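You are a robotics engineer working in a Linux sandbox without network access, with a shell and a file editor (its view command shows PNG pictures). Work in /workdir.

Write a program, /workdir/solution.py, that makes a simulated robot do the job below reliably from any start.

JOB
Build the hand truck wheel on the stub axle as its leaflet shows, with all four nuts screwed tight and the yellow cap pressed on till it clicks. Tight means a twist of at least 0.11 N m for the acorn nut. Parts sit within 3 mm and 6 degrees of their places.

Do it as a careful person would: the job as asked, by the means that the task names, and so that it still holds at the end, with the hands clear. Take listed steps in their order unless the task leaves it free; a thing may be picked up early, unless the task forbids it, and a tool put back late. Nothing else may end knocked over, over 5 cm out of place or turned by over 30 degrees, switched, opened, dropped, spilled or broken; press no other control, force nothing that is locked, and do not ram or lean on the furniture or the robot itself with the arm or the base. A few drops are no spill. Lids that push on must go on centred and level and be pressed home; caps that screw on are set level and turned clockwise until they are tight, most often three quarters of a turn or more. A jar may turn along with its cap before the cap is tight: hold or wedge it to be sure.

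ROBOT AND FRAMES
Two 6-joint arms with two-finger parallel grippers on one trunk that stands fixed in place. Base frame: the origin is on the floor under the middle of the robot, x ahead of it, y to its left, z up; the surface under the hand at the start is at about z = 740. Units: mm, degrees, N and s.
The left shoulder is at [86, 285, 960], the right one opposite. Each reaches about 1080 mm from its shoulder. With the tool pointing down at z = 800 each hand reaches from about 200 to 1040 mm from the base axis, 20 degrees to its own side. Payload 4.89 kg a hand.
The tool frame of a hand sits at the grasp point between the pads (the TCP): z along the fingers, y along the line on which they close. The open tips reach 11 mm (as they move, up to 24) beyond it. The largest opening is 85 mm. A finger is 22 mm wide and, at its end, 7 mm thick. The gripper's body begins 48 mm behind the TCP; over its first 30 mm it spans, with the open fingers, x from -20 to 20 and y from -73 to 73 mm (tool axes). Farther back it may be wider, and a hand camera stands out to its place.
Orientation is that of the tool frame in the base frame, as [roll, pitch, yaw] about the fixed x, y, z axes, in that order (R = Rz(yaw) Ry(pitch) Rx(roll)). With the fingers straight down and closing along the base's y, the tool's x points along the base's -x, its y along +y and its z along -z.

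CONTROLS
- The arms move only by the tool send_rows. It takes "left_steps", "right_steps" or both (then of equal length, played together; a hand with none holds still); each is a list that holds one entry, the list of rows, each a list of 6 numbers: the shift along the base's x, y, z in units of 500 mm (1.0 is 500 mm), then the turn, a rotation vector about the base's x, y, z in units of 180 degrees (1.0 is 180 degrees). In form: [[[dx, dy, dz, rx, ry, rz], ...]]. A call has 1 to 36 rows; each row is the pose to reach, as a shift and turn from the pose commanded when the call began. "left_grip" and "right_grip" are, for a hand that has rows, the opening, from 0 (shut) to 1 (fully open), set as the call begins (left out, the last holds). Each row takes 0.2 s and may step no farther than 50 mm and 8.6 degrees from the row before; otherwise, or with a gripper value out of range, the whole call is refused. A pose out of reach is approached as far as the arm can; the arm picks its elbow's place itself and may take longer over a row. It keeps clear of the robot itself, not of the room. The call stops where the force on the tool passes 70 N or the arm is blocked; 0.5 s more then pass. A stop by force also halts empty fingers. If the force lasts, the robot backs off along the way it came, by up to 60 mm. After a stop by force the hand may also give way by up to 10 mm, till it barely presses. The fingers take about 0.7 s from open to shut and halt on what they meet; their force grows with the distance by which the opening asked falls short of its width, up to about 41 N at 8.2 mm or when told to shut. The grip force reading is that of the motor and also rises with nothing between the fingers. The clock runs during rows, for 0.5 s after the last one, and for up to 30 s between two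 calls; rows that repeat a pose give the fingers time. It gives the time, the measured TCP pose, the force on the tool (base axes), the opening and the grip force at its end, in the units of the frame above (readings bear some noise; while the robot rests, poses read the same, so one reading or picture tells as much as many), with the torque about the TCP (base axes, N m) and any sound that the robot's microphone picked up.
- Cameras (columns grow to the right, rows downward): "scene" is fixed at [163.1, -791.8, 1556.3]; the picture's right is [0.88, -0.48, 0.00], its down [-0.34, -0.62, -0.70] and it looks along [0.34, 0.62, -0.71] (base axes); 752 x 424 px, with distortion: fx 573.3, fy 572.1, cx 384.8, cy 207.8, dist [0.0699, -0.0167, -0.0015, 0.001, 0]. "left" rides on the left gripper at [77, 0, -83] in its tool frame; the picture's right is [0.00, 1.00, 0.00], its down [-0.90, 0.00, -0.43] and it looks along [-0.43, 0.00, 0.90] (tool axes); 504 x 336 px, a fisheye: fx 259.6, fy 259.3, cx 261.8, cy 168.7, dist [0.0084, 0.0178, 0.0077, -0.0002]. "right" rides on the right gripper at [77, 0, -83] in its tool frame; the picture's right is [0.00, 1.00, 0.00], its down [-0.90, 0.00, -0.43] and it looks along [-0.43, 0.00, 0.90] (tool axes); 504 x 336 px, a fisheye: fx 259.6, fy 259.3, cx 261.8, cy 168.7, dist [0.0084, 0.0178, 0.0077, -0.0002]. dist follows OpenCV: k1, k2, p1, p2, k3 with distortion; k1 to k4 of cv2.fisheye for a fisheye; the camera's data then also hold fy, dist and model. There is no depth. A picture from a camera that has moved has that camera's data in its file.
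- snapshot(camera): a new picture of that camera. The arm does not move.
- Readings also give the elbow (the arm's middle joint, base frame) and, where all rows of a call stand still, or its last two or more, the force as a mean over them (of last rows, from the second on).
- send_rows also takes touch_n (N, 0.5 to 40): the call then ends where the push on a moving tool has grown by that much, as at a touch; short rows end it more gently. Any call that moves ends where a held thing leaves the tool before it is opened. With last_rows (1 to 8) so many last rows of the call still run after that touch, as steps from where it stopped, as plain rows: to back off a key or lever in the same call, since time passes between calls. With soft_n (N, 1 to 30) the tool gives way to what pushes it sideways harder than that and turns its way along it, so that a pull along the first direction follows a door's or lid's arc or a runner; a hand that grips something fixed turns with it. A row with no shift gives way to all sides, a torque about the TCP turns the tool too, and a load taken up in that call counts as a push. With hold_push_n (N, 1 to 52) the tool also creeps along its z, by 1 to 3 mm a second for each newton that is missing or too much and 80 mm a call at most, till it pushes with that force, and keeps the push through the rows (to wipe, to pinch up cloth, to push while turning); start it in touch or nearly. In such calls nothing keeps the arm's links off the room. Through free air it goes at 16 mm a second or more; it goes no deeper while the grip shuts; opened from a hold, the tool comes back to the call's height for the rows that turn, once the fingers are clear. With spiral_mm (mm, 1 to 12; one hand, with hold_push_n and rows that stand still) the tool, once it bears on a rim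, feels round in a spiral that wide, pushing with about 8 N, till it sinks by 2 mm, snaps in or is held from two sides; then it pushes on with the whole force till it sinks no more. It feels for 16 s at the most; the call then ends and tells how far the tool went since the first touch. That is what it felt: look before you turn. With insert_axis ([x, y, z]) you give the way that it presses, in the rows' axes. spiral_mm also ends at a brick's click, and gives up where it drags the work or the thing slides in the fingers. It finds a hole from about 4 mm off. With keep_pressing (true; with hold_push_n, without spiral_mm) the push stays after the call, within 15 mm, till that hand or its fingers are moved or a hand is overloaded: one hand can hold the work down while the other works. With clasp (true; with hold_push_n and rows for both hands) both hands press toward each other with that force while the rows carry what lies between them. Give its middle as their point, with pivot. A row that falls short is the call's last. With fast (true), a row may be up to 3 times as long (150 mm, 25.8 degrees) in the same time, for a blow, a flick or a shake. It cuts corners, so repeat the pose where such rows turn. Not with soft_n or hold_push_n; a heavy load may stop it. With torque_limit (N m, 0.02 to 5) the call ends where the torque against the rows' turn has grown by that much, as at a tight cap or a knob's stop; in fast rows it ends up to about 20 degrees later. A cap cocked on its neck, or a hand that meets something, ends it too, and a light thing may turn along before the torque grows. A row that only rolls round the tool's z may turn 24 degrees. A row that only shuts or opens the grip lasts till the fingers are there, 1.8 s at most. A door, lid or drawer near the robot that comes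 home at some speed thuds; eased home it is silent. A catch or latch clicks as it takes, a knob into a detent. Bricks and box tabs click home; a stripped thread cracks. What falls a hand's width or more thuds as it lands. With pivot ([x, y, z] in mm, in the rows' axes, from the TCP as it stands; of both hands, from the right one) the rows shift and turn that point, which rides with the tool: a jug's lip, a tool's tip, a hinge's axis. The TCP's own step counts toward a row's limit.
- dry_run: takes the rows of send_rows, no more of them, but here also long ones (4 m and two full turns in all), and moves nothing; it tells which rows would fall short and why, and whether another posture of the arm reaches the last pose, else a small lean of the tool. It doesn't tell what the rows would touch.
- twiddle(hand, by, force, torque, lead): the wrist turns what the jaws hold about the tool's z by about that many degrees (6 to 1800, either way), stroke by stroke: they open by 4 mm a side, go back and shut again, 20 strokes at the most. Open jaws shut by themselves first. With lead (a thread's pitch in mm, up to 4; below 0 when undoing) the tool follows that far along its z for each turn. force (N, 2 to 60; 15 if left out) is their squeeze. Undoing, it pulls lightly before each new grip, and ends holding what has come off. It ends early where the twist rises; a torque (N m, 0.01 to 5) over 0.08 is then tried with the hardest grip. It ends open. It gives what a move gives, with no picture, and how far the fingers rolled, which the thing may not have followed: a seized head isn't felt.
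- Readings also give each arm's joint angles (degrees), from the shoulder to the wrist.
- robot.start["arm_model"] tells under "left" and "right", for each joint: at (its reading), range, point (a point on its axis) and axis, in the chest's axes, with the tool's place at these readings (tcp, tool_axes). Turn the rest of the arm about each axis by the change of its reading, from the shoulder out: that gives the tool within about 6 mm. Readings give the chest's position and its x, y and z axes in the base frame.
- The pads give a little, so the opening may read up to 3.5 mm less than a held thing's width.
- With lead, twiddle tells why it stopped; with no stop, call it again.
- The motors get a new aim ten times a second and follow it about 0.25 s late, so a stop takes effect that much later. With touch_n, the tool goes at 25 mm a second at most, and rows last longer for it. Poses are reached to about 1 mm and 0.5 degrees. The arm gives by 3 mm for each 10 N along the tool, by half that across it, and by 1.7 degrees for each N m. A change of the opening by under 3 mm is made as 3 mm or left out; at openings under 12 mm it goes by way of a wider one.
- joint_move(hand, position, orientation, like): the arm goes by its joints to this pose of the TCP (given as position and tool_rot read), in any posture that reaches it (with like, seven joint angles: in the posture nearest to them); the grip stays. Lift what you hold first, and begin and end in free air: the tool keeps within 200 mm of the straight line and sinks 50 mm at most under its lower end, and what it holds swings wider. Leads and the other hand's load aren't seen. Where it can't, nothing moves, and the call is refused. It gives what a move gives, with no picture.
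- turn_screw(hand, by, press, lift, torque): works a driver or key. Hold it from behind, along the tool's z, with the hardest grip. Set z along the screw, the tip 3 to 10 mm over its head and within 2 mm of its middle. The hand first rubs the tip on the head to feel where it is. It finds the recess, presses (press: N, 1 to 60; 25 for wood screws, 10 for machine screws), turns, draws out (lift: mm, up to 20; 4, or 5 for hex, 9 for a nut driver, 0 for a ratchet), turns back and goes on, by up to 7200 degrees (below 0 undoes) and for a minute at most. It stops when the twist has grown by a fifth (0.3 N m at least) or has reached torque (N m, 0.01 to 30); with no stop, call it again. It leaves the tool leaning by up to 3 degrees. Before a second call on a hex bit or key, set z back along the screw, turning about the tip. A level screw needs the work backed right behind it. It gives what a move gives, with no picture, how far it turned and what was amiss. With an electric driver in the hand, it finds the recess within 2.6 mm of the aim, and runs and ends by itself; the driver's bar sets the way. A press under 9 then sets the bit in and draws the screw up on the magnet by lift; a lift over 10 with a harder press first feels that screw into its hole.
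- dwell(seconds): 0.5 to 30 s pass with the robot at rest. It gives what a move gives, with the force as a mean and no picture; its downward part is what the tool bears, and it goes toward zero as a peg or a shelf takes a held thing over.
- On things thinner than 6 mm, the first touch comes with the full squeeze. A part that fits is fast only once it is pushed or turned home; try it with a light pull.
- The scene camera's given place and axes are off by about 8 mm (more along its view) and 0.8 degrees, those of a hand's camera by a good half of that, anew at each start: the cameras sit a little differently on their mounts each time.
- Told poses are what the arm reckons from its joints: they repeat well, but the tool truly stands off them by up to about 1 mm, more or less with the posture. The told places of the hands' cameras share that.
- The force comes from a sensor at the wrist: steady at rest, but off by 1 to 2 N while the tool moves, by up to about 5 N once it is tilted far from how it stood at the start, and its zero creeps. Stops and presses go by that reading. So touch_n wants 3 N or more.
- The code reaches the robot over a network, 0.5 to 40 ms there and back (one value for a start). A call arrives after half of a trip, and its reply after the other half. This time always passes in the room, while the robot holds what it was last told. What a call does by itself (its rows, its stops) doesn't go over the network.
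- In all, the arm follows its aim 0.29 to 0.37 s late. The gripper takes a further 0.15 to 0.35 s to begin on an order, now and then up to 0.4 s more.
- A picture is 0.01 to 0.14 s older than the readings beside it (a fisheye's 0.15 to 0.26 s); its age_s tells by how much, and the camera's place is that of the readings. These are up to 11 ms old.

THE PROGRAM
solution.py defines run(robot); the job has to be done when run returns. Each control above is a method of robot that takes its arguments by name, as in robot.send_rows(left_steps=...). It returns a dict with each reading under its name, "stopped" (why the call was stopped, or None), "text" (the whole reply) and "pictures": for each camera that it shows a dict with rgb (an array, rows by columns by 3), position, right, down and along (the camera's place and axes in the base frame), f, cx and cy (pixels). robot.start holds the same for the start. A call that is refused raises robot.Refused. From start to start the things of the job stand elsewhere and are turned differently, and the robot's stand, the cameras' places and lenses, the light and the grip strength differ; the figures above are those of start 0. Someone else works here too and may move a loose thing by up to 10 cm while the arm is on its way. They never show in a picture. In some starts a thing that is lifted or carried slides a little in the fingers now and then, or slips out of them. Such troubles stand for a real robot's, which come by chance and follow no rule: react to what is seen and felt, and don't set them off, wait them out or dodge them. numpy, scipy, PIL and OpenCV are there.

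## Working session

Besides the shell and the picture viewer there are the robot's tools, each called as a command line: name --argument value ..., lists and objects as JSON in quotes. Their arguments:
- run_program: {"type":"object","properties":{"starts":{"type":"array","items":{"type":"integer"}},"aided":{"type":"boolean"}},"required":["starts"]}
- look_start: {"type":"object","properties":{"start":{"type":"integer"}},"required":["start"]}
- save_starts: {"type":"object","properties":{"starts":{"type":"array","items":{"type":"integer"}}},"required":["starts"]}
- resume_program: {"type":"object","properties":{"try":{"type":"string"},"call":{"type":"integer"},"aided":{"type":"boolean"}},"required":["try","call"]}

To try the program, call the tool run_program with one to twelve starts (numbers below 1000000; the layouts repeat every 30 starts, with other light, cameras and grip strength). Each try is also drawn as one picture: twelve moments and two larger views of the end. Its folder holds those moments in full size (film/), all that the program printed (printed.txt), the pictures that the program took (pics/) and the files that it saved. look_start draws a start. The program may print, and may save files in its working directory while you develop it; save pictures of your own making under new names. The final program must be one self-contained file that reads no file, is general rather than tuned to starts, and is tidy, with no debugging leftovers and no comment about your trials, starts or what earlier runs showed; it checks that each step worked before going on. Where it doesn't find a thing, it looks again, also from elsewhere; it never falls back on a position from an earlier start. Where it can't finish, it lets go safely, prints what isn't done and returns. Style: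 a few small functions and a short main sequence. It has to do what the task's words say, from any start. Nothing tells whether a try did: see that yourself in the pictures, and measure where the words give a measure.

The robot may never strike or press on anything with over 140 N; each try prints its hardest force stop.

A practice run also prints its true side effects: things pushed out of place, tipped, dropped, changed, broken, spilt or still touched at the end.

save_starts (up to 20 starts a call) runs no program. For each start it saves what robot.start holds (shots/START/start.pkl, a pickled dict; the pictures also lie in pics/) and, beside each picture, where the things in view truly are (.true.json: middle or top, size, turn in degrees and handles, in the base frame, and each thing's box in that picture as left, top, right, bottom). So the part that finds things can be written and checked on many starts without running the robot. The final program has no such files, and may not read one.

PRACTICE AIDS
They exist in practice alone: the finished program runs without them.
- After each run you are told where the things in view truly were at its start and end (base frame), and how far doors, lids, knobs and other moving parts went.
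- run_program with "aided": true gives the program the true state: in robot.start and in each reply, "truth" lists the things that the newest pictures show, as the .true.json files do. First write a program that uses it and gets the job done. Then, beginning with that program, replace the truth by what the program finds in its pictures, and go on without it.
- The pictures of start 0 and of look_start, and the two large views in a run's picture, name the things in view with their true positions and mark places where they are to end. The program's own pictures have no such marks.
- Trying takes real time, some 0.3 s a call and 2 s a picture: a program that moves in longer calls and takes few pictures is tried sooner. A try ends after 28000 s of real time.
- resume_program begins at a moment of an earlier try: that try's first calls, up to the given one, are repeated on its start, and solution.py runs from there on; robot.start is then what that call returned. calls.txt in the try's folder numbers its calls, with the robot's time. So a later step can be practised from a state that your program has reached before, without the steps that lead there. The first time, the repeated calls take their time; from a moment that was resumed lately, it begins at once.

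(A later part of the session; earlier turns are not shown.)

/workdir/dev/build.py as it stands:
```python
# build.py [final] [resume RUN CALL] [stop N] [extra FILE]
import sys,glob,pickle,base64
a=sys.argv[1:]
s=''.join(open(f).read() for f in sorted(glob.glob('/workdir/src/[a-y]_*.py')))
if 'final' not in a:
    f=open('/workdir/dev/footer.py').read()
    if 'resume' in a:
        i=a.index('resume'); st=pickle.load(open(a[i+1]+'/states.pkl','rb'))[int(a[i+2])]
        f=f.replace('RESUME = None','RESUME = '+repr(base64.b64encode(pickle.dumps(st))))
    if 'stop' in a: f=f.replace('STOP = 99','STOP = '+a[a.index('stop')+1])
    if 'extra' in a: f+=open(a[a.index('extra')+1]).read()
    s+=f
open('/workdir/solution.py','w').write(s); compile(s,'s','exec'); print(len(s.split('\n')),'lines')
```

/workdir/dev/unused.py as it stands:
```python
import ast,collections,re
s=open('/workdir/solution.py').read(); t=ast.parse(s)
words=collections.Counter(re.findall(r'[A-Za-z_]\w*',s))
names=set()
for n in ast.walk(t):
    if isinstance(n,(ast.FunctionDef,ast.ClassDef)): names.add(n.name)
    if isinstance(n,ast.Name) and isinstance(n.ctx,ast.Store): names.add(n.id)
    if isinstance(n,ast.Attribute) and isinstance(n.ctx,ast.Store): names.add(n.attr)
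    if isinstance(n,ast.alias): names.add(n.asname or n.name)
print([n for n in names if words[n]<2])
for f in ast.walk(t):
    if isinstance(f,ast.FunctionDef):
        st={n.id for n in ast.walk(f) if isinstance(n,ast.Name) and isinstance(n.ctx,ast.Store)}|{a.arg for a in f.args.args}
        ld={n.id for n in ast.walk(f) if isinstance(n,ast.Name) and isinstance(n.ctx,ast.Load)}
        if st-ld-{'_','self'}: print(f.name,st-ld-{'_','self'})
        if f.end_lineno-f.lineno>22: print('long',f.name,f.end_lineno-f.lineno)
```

run_program --starts '[70,73,77,81,74,75]' --aided true

```text
start 70: the program ran to its end; ended at 429 s after 311 calls; force stops 0; side effects: none; picture: runs/045_start70/film.png
truly, at the start (base frame, mm): axle collar middle [651.0, -307.0, 748.0], turned -173.0 degrees; axle washer middle [827.0, -279.0, 755.0], turned -94.0 degrees; ball bearing middle [833.0, -71.0, 745.0], turned 39.0 degrees; wheel hub middle [523.0, -240.0, 766.0], turned 94.0 degrees; spacer sleeve middle [762.0, -151.0, 752.0], turned 159.0 degrees; ball bearing middle [752.0, -272.0, 745.0], turned -73.0 degrees; foam tire middle [516.0, 118.0, 766.0], turned -81.0 degrees; rim plate middle [496.0, -475.0, 746.0], turned 101.0 degrees; axle washer middle [830.0, -342.0, 755.0], turned -90.0 degrees; acorn nut middle [725.0, 207.0, 747.0], turned -46.0 degrees; acorn nut middle [729.0, 268.0, 747.0], turned -155.0 degrees; acorn nut middle [536.0, 276.0, 747.0], turned -63.0 degrees; acorn nut middle [696.0, 328.0, 747.0], turned 97.0 degrees; axle cap middle [952.0, -356.0, 751.0], turned 35.0 degrees
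truly, at the end (base frame, mm): axle collar middle [666.0, -100.0, 762.0], turned -169.0 degrees; axle washer middle [666.0, -99.0, 771.0], turned -104.0 degrees; ball bearing middle [665.0, -100.0, 778.0], turned 84.0 degrees; wheel hub middle [665.0, -100.0, 799.0], turned 88.0 degrees; spacer sleeve middle [665.0, -100.0, 796.0], turned 158.0 degrees; ball bearing middle [665.0, -100.0, 813.0], turned -31.0 degrees; foam tire middle [667.0, -101.0, 795.0], turned -71.0 degrees; rim plate middle [665.0, -101.0, 813.0], turned 88.0 degrees; axle washer middle [830.0, -342.0, 755.0], turned -90.0 degrees; acorn nut middle [725.0, 207.0, 747.0], turned -46.0 degrees; acorn nut middle [729.0, 268.0, 747.0], turned -155.0 degrees; acorn nut middle [536.0, 276.0, 747.0], turned -63.0 degrees; acorn nut middle [696.0, 328.0, 747.0], turned 97.0 degrees; axle cap middle [952.0, -356.0, 751.0], turned 35.0 degrees
[109] the washer slipped out of the fingers
[199] DROP hub r57 -> [([-79.0, -11.0, 33.0], 7)]
[312] DROP tire r58 -> [([-1.0, 11.0, 75.0], 20)]
[378] DROP rim r63 -> [([-28.0, -59.0, 88.0], 6)]
[429] Not done: nut, nut, nut, nut, washer, cap

start 73: the program ran to its end; ended at 465 s after 322 calls; force stops 0; side effects: none; picture: runs/045_start73/film.png
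truly, at the start (base frame, mm): axle collar middle [453.0, -417.0, 748.0], turned -102.0 degrees; axle washer middle [730.0, -328.0, 755.0], turned -90.0 degrees; ball bearing middle [385.0, -351.0, 745.0], turned -70.0 degrees; wheel hub middle [382.0, -230.0, 766.0], turned 17.0 degrees; spacer sleeve middle [555.0, -296.0, 752.0], turned -88.0 degrees; ball bearing middle [747.0, -577.0, 745.0], turned 36.0 degrees; foam tire middle [561.0, 26.0, 766.0], turned 143.0 degrees; rim plate middle [438.0, -572.0, 746.0], turned 9.0 degrees; axle washer middle [730.0, -392.0, 755.0], turned -90.0 degrees; acorn nut middle [582.0, 280.0, 747.0], turned -83.0 degrees; acorn nut middle [787.0, 186.0, 747.0], turned -177.0 degrees; acorn nut middle [504.0, 197.0, 747.0], turned 161.0 degrees; acorn nut middle [685.0, 351.0, 747.0], turned -36.0 degrees; axle cap middle [890.0, -370.0, 751.0], turned 43.0 degrees; wheel leaflet middle [848.0, -75.0, 873.0], turned -90.0 degrees
truly, at the end (base frame, mm): axle washer middle [730.0, -328.0, 755.0], turned -90.0 degrees; ball bearing middle [565.0, -150.0, 778.0], turned -39.0 degrees; wheel hub middle [565.0, -149.0, 799.0], turned -91.0 degrees; spacer sleeve middle [565.0, -150.0, 796.0], turned -88.0 degrees; ball bearing middle [565.0, -149.0, 813.0], turned 73.0 degrees; foam tire middle [566.0, -149.0, 795.0], turned 107.0 degrees; rim plate middle [565.0, -150.0, 813.0], turned 89.0 degrees; axle washer middle [565.0, -150.0, 771.0], turned -68.0 degrees; acorn nut middle [582.0, 280.0, 747.0], turned -83.0 degrees; acorn nut middle [787.0, 186.0, 747.0], turned -177.0 degrees; acorn nut middle [504.0, 197.0, 747.0], turned 161.0 degrees; acorn nut middle [685.0, 351.0, 747.0], turned -36.0 degrees; axle cap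 middle [890.0, -370.0, 751.0], turned 43.0 degrees
[165] DROP hub r28 -> [([-196.0, -336.0, 26.0], 180)]
[275] the hub slipped out of the fingers
[387] DROP tire r54 -> [([1.0, 40.0, 70.0], 34)]
[464] Not done: nut, nut, nut, nut, washer, cap

start 77: the program ran to its end; ended at 448 s after 329 calls; force stops 0; side effects: none; picture: runs/045_start77/film.png
truly, at the start (base frame, mm): axle collar middle [875.0, -113.0, 748.0], turned -7.0 degrees; axle washer middle [880.0, -278.0, 755.0], turned -90.0 degrees; ball bearing middle [695.0, -409.0, 745.0], turned -128.0 degrees; wheel hub middle [563.0, -125.0, 766.0], turned 16.0 degrees; spacer sleeve middle [771.0, -244.0, 752.0], turned -94.0 degrees; ball bearing middle [815.0, -396.0, 745.0], turned 70.0 degrees; foam tire middle [685.0, 150.0, 766.0], turned -20.0 degrees; rim plate middle [584.0, -430.0, 746.0], turned 94.0 degrees; axle washer middle [879.0, -335.0, 755.0], turned -89.0 degrees; acorn nut middle [911.0, 131.0, 747.0], turned -89.0 degrees; acorn nut middle [982.0, 176.0, 747.0], turned 125.0 degrees; acorn nut middle [864.0, -43.0, 747.0], turned -27.0 degrees; acorn nut middle [761.0, 400.0, 747.0], turned 30.0 degrees; axle cap middle [1018.0, -401.0, 751.0], turned 126.0 degrees
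truly, at the end (base frame, mm): axle collar middle [715.0, -100.0, 762.0], turned -9.0 degrees; axle washer middle [880.0, -278.0, 755.0], turned -90.0 degrees; ball bearing middle [715.0, -100.0, 778.0], turned -71.0 degrees; wheel hub middle [714.0, -100.0, 799.0], turned -13.0 degrees; spacer sleeve middle [715.0, -100.0, 796.0], turned -48.0 degrees; ball bearing middle [715.0, -100.0, 813.0], turned 107.0 degrees; foam tire middle [714.0, -100.0, 795.0], turned -93.0 degrees; rim plate middle [714.0, -100.0, 813.0], turned 166.0 degrees; axle washer middle [715.0, -100.0, 771.0], turned -91.0 degrees; acorn nut middle [911.0, 131.0, 747.0], turned -89.0 degrees; acorn nut middle [982.0, 176.0, 747.0], turned 125.0 degrees; acorn nut middle [680.0, -300.0, 752.0], turned -151.0 degrees; acorn nut middle [761.0, 400.0, 747.0], turned 30.0 degrees; axle cap middle [1018.0, -401.0, 751.0], turned 126.0 degrees
[262] the bearing slipped out of the fingers
[333] DROP tire r96 -> [([-9.0, 88.0, 70.0], 35)]
[398] DROP rim r30 -> [([-11.0, -31.0, 97.0], 12)]
[448] Not done: nut, nut, nut, nut, washer, cap

start 81: the program ran to its end; ended at 449 s after 315 calls; force stops 0; side effects: none; picture: runs/045_start81/film.png
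truly, at the start (base frame, mm): axle collar middle [573.0, -167.0, 748.0], turned -80.0 degrees; axle washer middle [830.0, -178.0, 755.0], turned -90.0 degrees; ball bearing middle [556.0, -112.0, 745.0], turned -70.0 degrees; wheel hub middle [497.0, 16.0, 766.0], turned -136.0 degrees; spacer sleeve middle [766.0, -28.0, 752.0], turned 136.0 degrees; ball bearing middle [686.0, -523.0, 745.0], turned 135.0 degrees; foam tire middle [651.0, 254.0, 766.0], turned 22.0 degrees; rim plate middle [626.0, -330.0, 746.0], turned 63.0 degrees; axle washer middle [827.0, -243.0, 755.0], turned -91.0 degrees; acorn nut middle [810.0, 268.0, 747.0], turned -177.0 degrees; acorn nut middle [463.0, 354.0, 747.0], turned 135.0 degrees; acorn nut middle [669.0, 95.0, 747.0], turned 177.0 degrees; acorn nut middle [837.0, 195.0, 747.0], turned -30.0 degrees; axle cap middle [811.0, -426.0, 751.0], turned 121.0 degrees
truly, at the end (base frame, mm): axle collar middle [665.0, 0.0, 762.0], turned -75.0 degrees; axle washer middle [665.0, 0.0, 771.0], turned -90.0 degrees; ball bearing middle [665.0, 0.0, 778.0], turned -72.0 degrees; wheel hub middle [665.0, 0.0, 799.0], turned -82.0 degrees; spacer sleeve middle [665.0, 0.0, 796.0], turned 140.0 degrees; ball bearing middle [665.0, 0.0, 813.0], turned -173.0 degrees; foam tire middle [664.0, 0.0, 795.0], turned -32.0 degrees; rim plate middle [665.0, 0.0, 813.0], turned 97.0 degrees; axle washer middle [827.0, -243.0, 755.0], turned -91.0 degrees; acorn nut middle [810.0, 268.0, 747.0], turned -177.0 degrees; acorn nut middle [463.0, 354.0, 747.0], turned 135.0 degrees; acorn nut middle [504.0, 125.0, 747.0], turned -180.0 degrees; acorn nut middle [837.0, 195.0, 747.0], turned -30.0 degrees; axle cap middle [811.0, -426.0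, 751.0], turned 121.0 degrees
[201] DROP hub r72 -> [([-75.0, 9.0, 48.0], 23)]
[325] DROP tire r75 -> [([-3.0, 29.0, 71.0], 35)]
[389] DROP rim r90 -> [([-3.0, -160.0, 6.0], 0)]
[449] Not done: nut, nut, nut, nut, washer, cap

start 74: the program ran to its end; ended at 477 s after 324 calls; force stops 0; side effects: none; picture: runs/045_start74/film.png
truly, at the start (base frame, mm): axle collar middle [314.0, -98.0, 748.0], turned -120.0 degrees; axle washer middle [728.0, -172.0, 755.0], turned -93.0 degrees; ball bearing middle [737.0, -101.0, 745.0], turned 55.0 degrees; wheel hub middle [534.0, -207.0, 766.0], turned -85.0 degrees; spacer sleeve middle [685.0, 99.0, 752.0], turned 147.0 degrees; ball bearing middle [660.0, -203.0, 745.0], turned -92.0 degrees; foam tire middle [396.0, 179.0, 766.0], turned -10.0 degrees; rim plate middle [672.0, -431.0, 746.0], turned -7.0 degrees; axle washer middle [730.0, -242.0, 755.0], turned -90.0 degrees; acorn nut middle [577.0, 120.0, 747.0], turned 2.0 degrees; acorn nut middle [721.0, 310.0, 747.0], turned 87.0 degrees; acorn nut middle [560.0, 481.0, 747.0], turned -175.0 degrees; acorn nut middle [561.0, 431.0, 747.0], turned -35.0 degrees; axle cap middle [832.0, -270.0, 751.0], turned -103.0 degrees; wheel leaflet middle [906.0, 15.0, 873.0], turned -90.0 degrees
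truly, at the end (base frame, mm): axle collar middle [565.0, 0.0, 762.0], turned -116.0 degrees; axle washer middle [565.0, 0.0, 771.0], turned -48.0 degrees; ball bearing middle [565.0, 0.0, 778.0], turned 111.0 degrees; wheel hub middle [565.0, 0.0, 799.0], turned -93.0 degrees; spacer sleeve middle [565.0, 0.0, 796.0], turned -166.0 degrees; ball bearing middle [565.0, 0.0, 813.0], turned -46.0 degrees; foam tire middle [566.0, 0.0, 795.0], turned -57.0 degrees; rim plate middle [565.0, 0.0, 813.0], turned 88.0 degrees; axle washer middle [730.0, -242.0, 755.0], turned -90.0 degrees; acorn nut middle [579.0, 199.0, 747.0], turned 0.0 degrees; acorn nut middle [721.0, 310.0, 747.0], turned 87.0 degrees; acorn nut middle [560.0, 481.0, 747.0], turned -175.0 degrees; acorn nut middle [561.0, 431.0, 747.0], turned -35.0 degrees; axle cap middle [832.0, -270.0, 751.0], turned -103.0 degrees
[224] DROP hub r78 -> [([7.0, -92.0, 32.0], 6)]
[337] DROP tire r109 -> [([-65.0, 60.0, 70.0], 35)]
[403] DROP rim r63 -> [([16.0, -63.0, 89.0], 6)]
[477] Not done: nut, nut, nut, nut, washer, cap

start 75: the program ran to its end; ended at 632 s after 408 calls; force stops 0; side effects: none; picture: runs/045_start75/film.png
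truly, at the start (base frame, mm): axle collar middle [870.0, -475.0, 748.0], turned -68.0 degrees; axle washer middle [730.0, -328.0, 755.0], turned -90.0 degrees; ball bearing middle [636.0, -254.0, 745.0], turned -15.0 degrees; wheel hub middle [375.0, -318.0, 766.0], turned 41.0 degrees; spacer sleeve middle [711.0, -175.0, 752.0], turned -36.0 degrees; ball bearing middle [574.0, -370.0, 745.0], turned -82.0 degrees; foam tire middle [582.0, 131.0, 766.0], turned -101.0 degrees; rim plate middle [476.0, -551.0, 746.0], turned -114.0 degrees; axle washer middle [730.0, -392.0, 755.0], turned -90.0 degrees; acorn nut middle [844.0, 189.0, 747.0], turned -109.0 degrees; acorn nut middle [706.0, 354.0, 747.0], turned -169.0 degrees; acorn nut middle [369.0, 19.0, 747.0], turned 8.0 degrees; acorn nut middle [560.0, 328.0, 747.0], turned 173.0 degrees; axle cap middle [561.0, -301.0, 751.0], turned 36.0 degrees
truly, at the end (base frame, mm): wheel hub middle [565.0, -149.0, 799.0], turned 90.0 degrees; ball bearing middle [565.0, -149.0, 813.0], turned -30.0 degrees; foam tire middle [565.0, -148.0, 795.0], turned -127.0 degrees; rim plate middle [564.0, -149.0, 813.0], turned -180.0 degrees; axle washer middle [730.0, -392.0, 755.0], turned -90.0 degrees; acorn nut middle [844.0, 189.0, 747.0], turned -109.0 degrees; acorn nut middle [706.0, 354.0, 747.0], turned -169.0 degrees; acorn nut middle [369.0, 19.0, 747.0], turned 8.0 degrees; acorn nut middle [560.0, 328.0, 747.0], turned 173.0 degrees; axle cap middle [506.0, -350.0, 751.0], turned 65.0 degrees
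[204] DROP hub r113 -> [([-83.0, -75.0, 31.0], 4)]
[319] DROP tire r30 -> [([1.0, 31.0, 71.0], 35)]
[385] DROP rim r94 -> [([-36.0, -98.0, 60.0], 76)]
[508] no rim found
[566] the fingers missed the rim
[632] Not done: nut, nut, nut, nut, washer, cap
```

```bash
cd /workdir; rm -rf src_v9; cp -r src src_v9; python3 dev/build.py final; python3 dev/unused.py; cp solution.py out/final_046.py; grep -n "open(\|import " solution.py
```

```text
1545 lines
[]
long fit 30
long grips 25
long play 23
6:from contextlib import suppress
7:from dataclasses import dataclass
8:from itertools import product
9:from typing import NamedTuple
11:import cv2
12:import numpy as np
13:from scipy.spatial.distance import cdist
14:from scipy.spatial.transform import Rotation
```

run_program --starts '[139,140,141,142,143,144,145,146,147,148,149,150]'

```text
start 139: the program ran to its end; ended at 1157 s after 698 calls; force stops 0; side effects: none; picture: runs/046_start139/film.png
truly, at the start (base frame, mm): axle collar middle [656.0, -36.0, 748.0], turned 18.0 degrees; axle washer middle [730.0, -328.0, 755.0], turned -90.0 degrees; ball bearing middle [711.0, -488.0, 745.0], turned 1.0 degrees; wheel hub middle [514.0, -326.0, 766.0], turned -23.0 degrees; spacer sleeve middle [666.0, -120.0, 752.0], turned 69.0 degrees; ball bearing middle [743.0, -630.0, 745.0], turned 171.0 degrees; foam tire middle [422.0, 45.0, 766.0], turned -146.0 degrees; rim plate middle [462.0, -576.0, 746.0], turned -85.0 degrees; axle washer middle [721.0, -398.0, 753.0], turned -90.0 degrees; acorn nut middle [596.0, 245.0, 747.0], turned 3.0 degrees; acorn nut middle [763.0, 168.0, 747.0], turned 23.0 degrees; acorn nut middle [439.0, 345.0, 747.0], turned 21.0 degrees; acorn nut middle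 [631.0, 189.0, 747.0], turned -52.0 degrees; axle cap middle [801.0, -483.0, 751.0], turned -132.0 degrees; wheel leaflet middle [899.0, -144.0, 873.0], turned -90.0 degrees
truly, at the end (base frame, mm): axle collar middle [565.0, -150.0, 762.0], turned 47.0 degrees; axle washer middle [565.0, -149.0, 821.0], turned -21.0 degrees; ball bearing middle [565.0, -149.0, 778.0], turned -2.0 degrees; wheel hub middle [565.0, -149.0, 799.0], turned -2.0 degrees; spacer sleeve middle [565.0, -150.0, 796.0], turned 128.0 degrees; ball bearing middle [565.0, -150.0, 814.0], turned 178.0 degrees; foam tire middle [564.0, -148.0, 795.0], turned 152.0 degrees; rim plate middle [565.0, -148.0, 813.0], turned -2.0 degrees; axle washer middle [565.0, -149.0, 771.0], turned -90.0 degrees; acorn nut middle [537.0, -175.0, 821.0], turned -134.0 degrees; acorn nut middle [539.0, -121.0, 821.0], turned -166.0 degrees; acorn nut middle [591.0, -176.0, 821.0], turned -138.0 degrees; acorn nut middle [593.0, -123.0, 821.0], turned 167.0 degrees; axle cap middle [565.0, -150.0, 834.0], turned -103.0 degrees
the collar slipped out of the fingers
the bearing slipped out of the fingers
The wheel is built.

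start 140: the program ran to its end; ended at 1042 s after 631 calls; force stops 0; side effects: none; picture: runs/046_start140/film.png
truly, at the start (base frame, mm): axle collar middle [780.0, -74.0, 748.0], turned -140.0 degrees; axle washer middle [830.0, -228.0, 755.0], turned -90.0 degrees; ball bearing middle [784.0, -396.0, 745.0], turned -176.0 degrees; wheel hub middle [495.0, -83.0, 766.0], turned 31.0 degrees; spacer sleeve middle [779.0, 56.0, 752.0], turned 159.0 degrees; ball bearing middle [711.0, -199.0, 745.0], turned 41.0 degrees; foam tire middle [588.0, 170.0, 766.0], turned -8.0 degrees; rim plate middle [607.0, -535.0, 746.0], turned 92.0 degrees; axle washer middle [830.0, -292.0, 755.0], turned -90.0 degrees; acorn nut middle [784.0, 186.0, 747.0], turned 0.0 degrees; acorn nut middle [679.0, 379.0, 747.0], turned 138.0 degrees; acorn nut middle [730.0, 55.0, 747.0], turned -65.0 degrees; acorn nut middle [772.0, 330.0, 747.0], turned 46.0 degrees; axle cap middle [872.0, -370.0, 751.0], turned 151.0 degrees
truly, at the end (base frame, mm): axle washer middle [665.0, -50.0, 821.0], turned -112.0 degrees; wheel hub middle [665.0, -51.0, 799.0], turned -1.0 degrees; foam tire middle [665.0, -51.0, 795.0], turned -9.0 degrees; rim plate middle [665.0, -50.0, 813.0], turned 179.0 degrees; acorn nut middle [638.0, -77.0, 821.0], turned 166.0 degrees; acorn nut middle [692.0, -78.0, 821.0], turned -106.0 degrees; acorn nut middle [693.0, -24.0, 821.0], turned -165.0 degrees; acorn nut middle [639.0, -24.0, 821.0], turned -13.0 degrees; axle cap middle [665.0, -50.0, 834.0], turned -170.0 degrees
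The wheel is built.

start 141: the program ran to its end; ended at 1087 s after 664 calls; force stops 0; side effects: none; picture: runs/046_start141/film.png
truly, at the start (base frame, mm): axle collar middle [573.0, -167.0, 748.0], turned -80.0 degrees; axle washer middle [830.0, -178.0, 755.0], turned -90.0 degrees; ball bearing middle [556.0, -112.0, 745.0], turned -70.0 degrees; wheel hub middle [497.0, 16.0, 766.0], turned -136.0 degrees; spacer sleeve middle [766.0, -28.0, 752.0], turned 136.0 degrees; ball bearing middle [686.0, -523.0, 745.0], turned 135.0 degrees; foam tire middle [651.0, 254.0, 766.0], turned 22.0 degrees; rim plate middle [626.0, -330.0, 746.0], turned 63.0 degrees; axle washer middle [827.0, -243.0, 755.0], turned -91.0 degrees; acorn nut middle [810.0, 268.0, 747.0], turned -177.0 degrees; acorn nut middle [463.0, 354.0, 747.0], turned 135.0 degrees; acorn nut middle [669.0, 95.0, 747.0], turned 177.0 degrees; acorn nut middle [837.0, 195.0, 747.0], turned -30.0 degrees; axle cap middle [811.0, -426.0, 751.0], turned 121.0 degrees
truly, at the end (base frame, mm): wheel hub middle [665.0, 0.0, 799.0], turned -179.0 degrees; ball bearing middle [665.0, 0.0, 814.0], turned 180.0 degrees; foam tire middle [665.0, -1.0, 795.0], turned 22.0 degrees; rim plate middle [665.0, 0.0, 813.0], turned 91.0 degrees; axle washer middle [665.0, 0.0, 821.0], turned -19.0 degrees; acorn nut middle [638.0, 26.0, 821.0], turned -16.0 degrees; acorn nut middle [692.0, -27.0, 821.0], turned -16.0 degrees; acorn nut middle [691.0, 27.0, 821.0], turned 168.0 degrees; acorn nut middle [638.0, -27.0, 821.0], turned -13.0 degrees; axle cap middle [665.0, 0.0, 834.0], turned 151.0 degrees
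The wheel is built.

start 142: the program ran to its end; ended at 1088 s after 675 calls; force stops 0; side effects: none; picture: runs/046_start142/film.png
truly, at the start (base frame, mm): axle collar middle [856.0, -375.0, 748.0], turned 63.0 degrees; axle washer middle [830.0, -178.0, 755.0], turned -90.0 degrees; ball bearing middle [847.0, 3.0, 745.0], turned 83.0 degrees; wheel hub middle [635.0, -168.0, 766.0], turned -26.0 degrees; spacer sleeve middle [711.0, -303.0, 752.0], turned 105.0 degrees; ball bearing middle [693.0, -399.0, 745.0], turned 48.0 degrees; foam tire middle [481.0, 238.0, 766.0], turned 41.0 degrees; rim plate middle [437.0, -310.0, 746.0], turned -174.0 degrees; axle washer middle [830.0, -242.0, 755.0], turned -90.0 degrees; acorn nut middle [700.0, 293.0, 747.0], turned 28.0 degrees; acorn nut middle [877.0, 325.0, 747.0], turned 72.0 degrees; acorn nut middle [812.0, 280.0, 747.0], turned 5.0 degrees; acorn nut middle [732.0, 423.0, 747.0], turned 66.0 degrees; axle cap middle [776.0, -60.0, 751.0], turned 110.0 degrees
truly, at the end (base frame, mm): axle washer middle [665.0, 0.0, 821.0], turned -19.0 degrees; wheel hub middle [665.0, 1.0, 799.0], turned 2.0 degrees; foam tire middle [664.0, 1.0, 795.0], turned -16.0 degrees; rim plate middle [665.0, 0.0, 813.0], turned -179.0 degrees; acorn nut middle [691.0, 28.0, 821.0], turned -13.0 degrees; acorn nut middle [638.0, 27.0, 821.0], turned -12.0 degrees; acorn nut middle [639.0, -27.0, 821.0], turned 50.0 degrees; acorn nut middle [693.0, -25.0, 821.0], turned 46.0 degrees; axle cap middle [665.0, 0.0, 834.0], turned 112.0 degrees
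The wheel is built.

start 143: the program ran to its end; ended at 1231 s after 786 calls; force stops 0; side effects: none; picture: runs/046_start143/film.png
truly, at the start (base frame, mm): axle collar middle [410.0, -101.0, 748.0], turned 0.0 degrees; axle washer middle [730.0, -228.0, 755.0], turned -90.0 degrees; ball bearing middle [627.0, -181.0, 745.0], turned -15.0 degrees; wheel hub middle [472.0, -226.0, 766.0], turned 5.0 degrees; spacer sleeve middle [685.0, -22.0, 752.0], turned -171.0 degrees; ball bearing middle [777.0, -441.0, 745.0], turned 174.0 degrees; foam tire middle [576.0, 199.0, 766.0], turned -175.0 degrees; rim plate middle [589.0, -432.0, 746.0], turned -115.0 degrees; axle washer middle [730.0, -292.0, 755.0], turned -90.0 degrees; acorn nut middle [601.0, 338.0, 747.0], turned 50.0 degrees; acorn nut middle [281.0, 179.0, 747.0], turned 175.0 degrees; acorn nut middle [721.0, 282.0, 747.0], turned 97.0 degrees; axle cap middle [579.0, -264.0, 751.0], turned 52.0 degrees; wheel leaflet middle [882.0, -24.0, 873.0], turned -95.0 degrees
truly, at the end (base frame, mm): wheel hub middle [565.0, -49.0, 799.0], turned -2.0 degrees; foam tire middle [566.0, -49.0, 795.0], turned 123.0 degrees; rim plate middle [565.0, -49.0, 813.0], turned -93.0 degrees; axle washer middle [565.0, -50.0, 821.0], turned -26.0 degrees; acorn nut middle [540.0, -21.0, 821.0], turned 43.0 degrees; acorn nut middle [591.0, -77.0, 821.0], turned -137.0 degrees; acorn nut middle [593.0, -23.0, 821.0], turned -136.0 degrees; acorn nut middle [537.0, -75.0, 821.0], turned -134.0 degrees; axle cap middle [565.0, -50.0, 834.0], turned 99.0 degrees
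the fingers missed the bearing
no bearing found
the washer slipped out of the fingers
The wheel is built.

start 144: the program ran to its end; ended at 1828 s after 1246 calls; force stops 0; side effects: none; picture: runs/046_start144/film.png
truly, at the start (base frame, mm): axle collar middle [455.0, -167.0, 748.0], turned -128.0 degrees; axle washer middle [730.0, -378.0, 755.0], turned -90.0 degrees; ball bearing middle [658.0, -527.0, 745.0], turned -111.0 degrees; wheel hub middle [524.0, -445.0, 766.0], turned -108.0 degrees; spacer sleeve middle [377.0, -285.0, 752.0], turned 166.0 degrees; ball bearing middle [705.0, -603.0, 745.0], turned -162.0 degrees; foam tire middle [572.0, 2.0, 766.0], turned -177.0 degrees; rim plate middle [473.0, -649.0, 746.0], turned 67.0 degrees; axle washer middle [721.0, -446.0, 753.0], turned -87.0 degrees; acorn nut middle [490.0, 219.0, 747.0], turned 173.0 degrees; acorn nut middle [539.0, 172.0, 747.0], turned 168.0 degrees; acorn nut middle [376.0, 166.0, 747.0], turned -33.0 degrees; acorn nut middle [738.0, 73.0, 747.0], turned -113.0 degrees; axle cap middle [679.0, -239.0, 751.0], turned 74.0 degrees; wheel leaflet middle [889.0, -200.0, 873.0], turned -90.0 degrees
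truly, at the end (base frame, mm): wheel hub middle [566.0, -200.0, 799.0], turned -92.0 degrees; ball bearing middle [565.0, -200.0, 814.0], turned -153.0 degrees; foam tire middle [565.0, -200.0, 795.0], turned 164.0 degrees; rim plate middle [566.0, -200.0, 813.0], turned 87.0 degrees; axle washer middle [709.0, -404.0, 744.0], turned -71.0 degrees; acorn nut middle [591.0, -228.0, 821.0], turned -168.0 degrees; acorn nut middle [538.0, -226.0, 822.0], turned -135.0 degrees; acorn nut middle [540.0, -172.0, 821.0], turned -17.0 degrees; acorn nut middle [593.0, -174.0, 821.0], turned 166.0 degrees; axle cap middle [630.0, -399.0, 751.0], turned 56.0 degrees
the fingers missed the washer
the fingers met something over the tire
the fingers missed the washer
the fingers missed the washer
the fingers met something over the washer
the fingers missed the washer
the fingers missed the washer
the fingers missed the washer
the fingers missed the washer
the fingers missed the washer
the fingers missed the washer
the fingers missed the washer
there is no way to grip the washer
there is no way to grip the washer
there is no way to grip the washer
no washer found
the fingers met something over the washer
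the fingers met something over the washer
the fingers missed the washer
the fingers missed the washer
the fingers missed the washer
the fingers missed the washer
the fingers missed the washer
the fingers missed the washer
no washer found
the fingers met something over the washer
Not done: washer, cap

start 145: the program ran to its end; ended at 1162 s after 714 calls; force stops 0; side effects: none; picture: runs/046_start145/film.png
truly, at the start (base frame, mm): axle collar middle [842.0, -342.0, 748.0], turned 77.0 degrees; axle washer middle [780.0, -178.0, 755.0], turned -90.0 degrees; ball bearing middle [706.0, -12.0, 745.0], turned 167.0 degrees; wheel hub middle [491.0, -181.0, 766.0], turned 120.0 degrees; spacer sleeve middle [656.0, -206.0, 752.0], turned -78.0 degrees; ball bearing middle [797.0, -457.0, 745.0], turned -119.0 degrees; foam tire middle [553.0, 208.0, 766.0], turned 105.0 degrees; rim plate middle [589.0, -446.0, 746.0], turned -167.0 degrees; axle washer middle [777.0, -237.0, 755.0], turned -89.0 degrees; acorn nut middle [609.0, 414.0, 747.0], turned -173.0 degrees; acorn nut middle [768.0, 278.0, 747.0], turned -24.0 degrees; acorn nut middle [785.0, 216.0, 747.0], turned -57.0 degrees; acorn nut middle [579.0, 465.0, 747.0], turned 104.0 degrees; axle cap middle [638.0, -270.0, 751.0], turned -100.0 degrees; wheel leaflet middle [940.0, -22.0, 873.0], turned -92.0 degrees
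truly, at the end (base frame, mm): axle washer middle [615.0, 0.0, 821.0], turned -21.0 degrees; wheel hub middle [615.0, 0.0, 799.0], turned 91.0 degrees; foam tire middle [615.0, -1.0, 795.0], turned 134.0 degrees; rim plate middle [615.0, 1.0, 813.0], turned -89.0 degrees; acorn nut middle [588.0, 27.0, 821.0], turned -12.0 degrees; acorn nut middle [589.0, -27.0, 821.0], turned -12.0 degrees; acorn nut middle [642.0, 28.0, 821.0], turned -26.0 degrees; acorn nut middle [643.0, -26.0, 821.0], turned -135.0 degrees; axle cap middle [615.0, 0.0, 834.0], turned -68.0 degrees
The wheel is built.

start 146: the program ran to its end; ended at 1066 s after 655 calls; force stops 0; side effects: none; picture: runs/046_start146/film.png
truly, at the start (base frame, mm): axle collar middle [746.0, 6.0, 748.0], turned -44.0 degrees; axle washer middle [830.0, -328.0, 755.0], turned -90.0 degrees; ball bearing middle [564.0, -381.0, 745.0], turned 85.0 degrees; wheel hub middle [544.0, -209.0, 766.0], turned -161.0 degrees; spacer sleeve middle [706.0, -255.0, 752.0], turned 148.0 degrees; ball bearing middle [783.0, -480.0, 745.0], turned -105.0 degrees; foam tire middle [520.0, 78.0, 766.0], turned 165.0 degrees; rim plate middle [501.0, -511.0, 746.0], turned -24.0 degrees; axle washer middle [828.0, -397.0, 755.0], turned -85.0 degrees; acorn nut middle [892.0, 272.0, 747.0], turned -89.0 degrees; acorn nut middle [676.0, 186.0, 747.0], turned -38.0 degrees; acorn nut middle [857.0, 46.0, 747.0], turned 132.0 degrees; acorn nut middle [728.0, 187.0, 747.0], turned -79.0 degrees; axle cap middle [746.0, -578.0, 751.0], turned 97.0 degrees
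truly, at the end (base frame, mm): wheel hub middle [665.0, -149.0, 799.0], turned -179.0 degrees; foam tire middle [666.0, -148.0, 795.0], turned 137.0 degrees; rim plate middle [665.0, -149.0, 813.0], turned 1.0 degrees; axle washer middle [665.0, -150.0, 821.0], turned -23.0 degrees; acorn nut middle [693.0, -176.0, 821.0], turned -15.0 degrees; acorn nut middle [639.0, -177.0, 821.0], turned -130.0 degrees; acorn nut middle [692.0, -122.0, 821.0], turned -161.0 degrees; acorn nut middle [638.0, -123.0, 821.0], turned -119.0 degrees; axle cap middle [665.0, -150.0, 834.0], turned 128.0 degrees
the washer slipped out of the fingers
The wheel is built.

start 147: the program ran to its end; ended at 1077 s after 652 calls; force stops 0; side effects: none; picture: runs/046_start147/film.png
truly, at the start (base frame, mm): axle collar middle [801.0, -301.0, 748.0], turned -129.0 degrees; axle washer middle [730.0, -228.0, 755.0], turned -90.0 degrees; ball bearing middle [550.0, -251.0, 745.0], turned -86.0 degrees; wheel hub middle [428.0, -145.0, 766.0], turned 78.0 degrees; spacer sleeve middle [702.0, -141.0, 752.0], turned 104.0 degrees; ball bearing middle [720.0, -399.0, 745.0], turned -13.0 degrees; foam tire middle [454.0, 172.0, 766.0], turned 172.0 degrees; rim plate middle [390.0, -420.0, 746.0], turned 22.0 degrees; axle washer middle [730.0, -292.0, 755.0], turned -90.0 degrees; acorn nut middle [669.0, 459.0, 747.0], turned 62.0 degrees; acorn nut middle [507.0, 383.0, 747.0], turned -10.0 degrees; acorn nut middle [673.0, 172.0, 747.0], turned -11.0 degrees; acorn nut middle [677.0, 40.0, 747.0], turned -16.0 degrees; axle cap middle [522.0, -347.0, 751.0], turned 23.0 degrees; wheel leaflet middle [836.0, 42.0, 873.0], turned -89.0 degrees
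truly, at the end (base frame, mm): wheel hub middle [565.0, -49.0, 799.0], turned 91.0 degrees; foam tire middle [565.0, -50.0, 795.0], turned 177.0 degrees; rim plate middle [566.0, -50.0, 813.0], turned 91.0 degrees; axle washer middle [565.0, -50.0, 821.0], turned -88.0 degrees; acorn nut middle [593.0, -76.0, 821.0], turned -45.0 degrees; acorn nut middle [538.0, -23.0, 821.0], turned -133.0 degrees; acorn nut middle [539.0, -77.0, 821.0], turned -161.0 degrees; acorn nut middle [592.0, -22.0, 821.0], turned -102.0 degrees; axle cap middle [565.0, -50.0, 834.0], turned 59.0 degrees
The wheel is built.

start 148: the program ran to its end; ended at 1133 s after 716 calls; force stops 0; side effects: none; picture: runs/046_start148/film.png
truly, at the start (base frame, mm): axle collar middle [381.0, -318.0, 748.0], turned 39.0 degrees; axle washer middle [727.0, -277.0, 755.0], turned -89.0 degrees; ball bearing middle [579.0, -247.0, 745.0], turned 170.0 degrees; wheel hub middle [422.0, -198.0, 766.0], turned 20.0 degrees; spacer sleeve middle [669.0, -173.0, 752.0], turned -21.0 degrees; ball bearing middle [414.0, -394.0, 745.0], turned -74.0 degrees; foam tire middle [625.0, 128.0, 766.0], turned 96.0 degrees; rim plate middle [782.0, -498.0, 746.0], turned -127.0 degrees; axle washer middle [730.0, -342.0, 755.0], turned -90.0 degrees; acorn nut middle [317.0, 121.0, 747.0], turned -132.0 degrees; acorn nut middle [446.0, 213.0, 747.0], turned -143.0 degrees; acorn nut middle [529.0, 346.0, 747.0], turned -130.0 degrees; acorn nut middle [715.0, -135.0, 747.0], turned 63.0 degrees; axle cap middle [676.0, -241.0, 751.0], turned 16.0 degrees; wheel leaflet middle [877.0, -54.0, 873.0], turned -86.0 degrees
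truly, at the end (base frame, mm): axle collar middle [565.0, -99.0, 762.0], turned 32.0 degrees; axle washer middle [566.0, -100.0, 771.0], turned -109.0 degrees; ball bearing middle [565.0, -100.0, 778.0], turned 170.0 degrees; wheel hub middle [565.0, -100.0, 799.0], turned -1.0 degrees; spacer sleeve middle [565.0, -100.0, 796.0], turned -24.0 degrees; foam tire middle [565.0, -98.0, 795.0], turned 114.0 degrees; rim plate middle [566.0, -99.0, 813.0], turned -91.0 degrees; axle washer middle [565.0, -100.0, 821.0], turned -22.0 degrees; acorn nut middle [539.0, -73.0, 821.0], turned -98.0 degrees; acorn nut middle [538.0, -126.0, 821.0], turned 150.0 degrees; acorn nut middle [592.0, -127.0, 821.0], turned -14.0 degrees; acorn nut middle [592.0, -73.0, 821.0], turned 166.0 degrees; axle cap middle [565.0, -100.0, 834.0], turned 44.0 degrees
the cap slipped out of the fingers
the tire slipped out of the fingers
The wheel is built.

start 149: the program ran to its end; ended at 1384 s after 840 calls; force stops 0; side effects: none; picture: runs/046_start149/film.png
truly, at the start (base frame, mm): axle collar middle [521.0, -166.0, 748.0], turned -104.0 degrees; axle washer middle [780.0, -328.0, 755.0], turned -90.0 degrees; ball bearing middle [378.0, -248.0, 745.0], turned 97.0 degrees; wheel hub middle [599.0, -323.0, 766.0], turned -63.0 degrees; spacer sleeve middle [412.0, -129.0, 752.0], turned 168.0 degrees; ball bearing middle [737.0, -498.0, 745.0], turned -146.0 degrees; foam tire middle [467.0, 52.0, 766.0], turned -9.0 degrees; rim plate middle [525.0, -535.0, 746.0], turned -83.0 degrees; axle washer middle [776.0, -397.0, 755.0], turned -95.0 degrees; acorn nut middle [858.0, 213.0, 747.0], turned 47.0 degrees; acorn nut middle [808.0, 235.0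, 747.0], turned -109.0 degrees; acorn nut middle [647.0, 26.0, 747.0], turned 128.0 degrees; acorn nut middle [565.0, 253.0, 747.0], turned -121.0 degrees; axle cap middle [922.0, -375.0, 751.0], turned -162.0 degrees
truly, at the end (base frame, mm): axle washer middle [615.0, -150.0, 821.0], turned -48.0 degrees; ball bearing middle [615.0, -150.0, 814.0], turned 150.0 degrees; wheel hub middle [615.0, -149.0, 799.0], turned -91.0 degrees; foam tire middle [614.0, -149.0, 795.0], turned -10.0 degrees; rim plate middle [615.0, -149.0, 813.0], turned -1.0 degrees; acorn nut middle [589.0, -122.0, 821.0], turned -165.0 degrees; acorn nut middle [588.0, -176.0, 821.0], turned 105.0 degrees; acorn nut middle [642.0, -123.0, 821.0], turned -75.0 degrees; acorn nut middle [641.0, -177.0, 821.0], turned -15.0 degrees; axle cap middle [615.0, -150.0, 834.0], turned -127.0 degrees
the sleeve slipped out of the fingers
the nut slipped out of the fingers
the nut slipped out of the fingers
the nut slipped out of the fingers
The wheel is built.

start 150: the program ran to its end; ended at 1104 s after 693 calls; force stops 0; side effects: none; picture: runs/046_start150/film.png
truly, at the start (base frame, mm): axle collar middle [702.0, -16.0, 748.0], turned 174.0 degrees; axle washer middle [730.0, -278.0, 755.0], turned -90.0 degrees; ball bearing middle [695.0, -86.0, 745.0], turned -16.0 degrees; wheel hub middle [365.0, -105.0, 766.0], turned 107.0 degrees; spacer sleeve middle [604.0, -504.0, 752.0], turned 86.0 degrees; ball bearing middle [875.0, -421.0, 745.0], turned 177.0 degrees; foam tire middle [651.0, 138.0, 766.0], turned -107.0 degrees; rim plate middle [433.0, -301.0, 746.0], turned 69.0 degrees; axle washer middle [730.0, -342.0, 755.0], turned -90.0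 degrees; acorn nut middle [532.0, 345.0, 747.0], turned -119.0 degrees; acorn nut middle [647.0, 422.0, 747.0], turned -18.0 degrees; acorn nut middle [362.0, 109.0, 747.0], turned 2.0 degrees; acorn nut middle [773.0, 322.0, 747.0], turned -59.0 degrees; axle cap middle [595.0, -384.0, 751.0], turned -178.0 degrees
truly, at the end (base frame, mm): axle washer middle [565.0, -100.0, 821.0], turned -18.0 degrees; wheel hub middle [565.0, -99.0, 799.0], turned 90.0 degrees; foam tire middle [565.0, -98.0, 795.0], turned -137.0 degrees; rim plate middle [564.0, -99.0, 813.0], turned 90.0 degrees; acorn nut middle [538.0, -126.0, 821.0], turned -133.0 degrees; acorn nut middle [592.0, -126.0, 821.0], turned -17.0 degrees; acorn nut middle [592.0, -72.0, 821.0], turned -14.0 degrees; acorn nut middle [538.0, -72.0, 821.0], turned -15.0 degrees; axle cap middle [565.0, -100.0, 834.0], turned -148.0 degrees; filter cover middle [540.0, 810.0, 773.0], turned -90.0 degrees
the washer slipped out of the fingers
The wheel is built.
```

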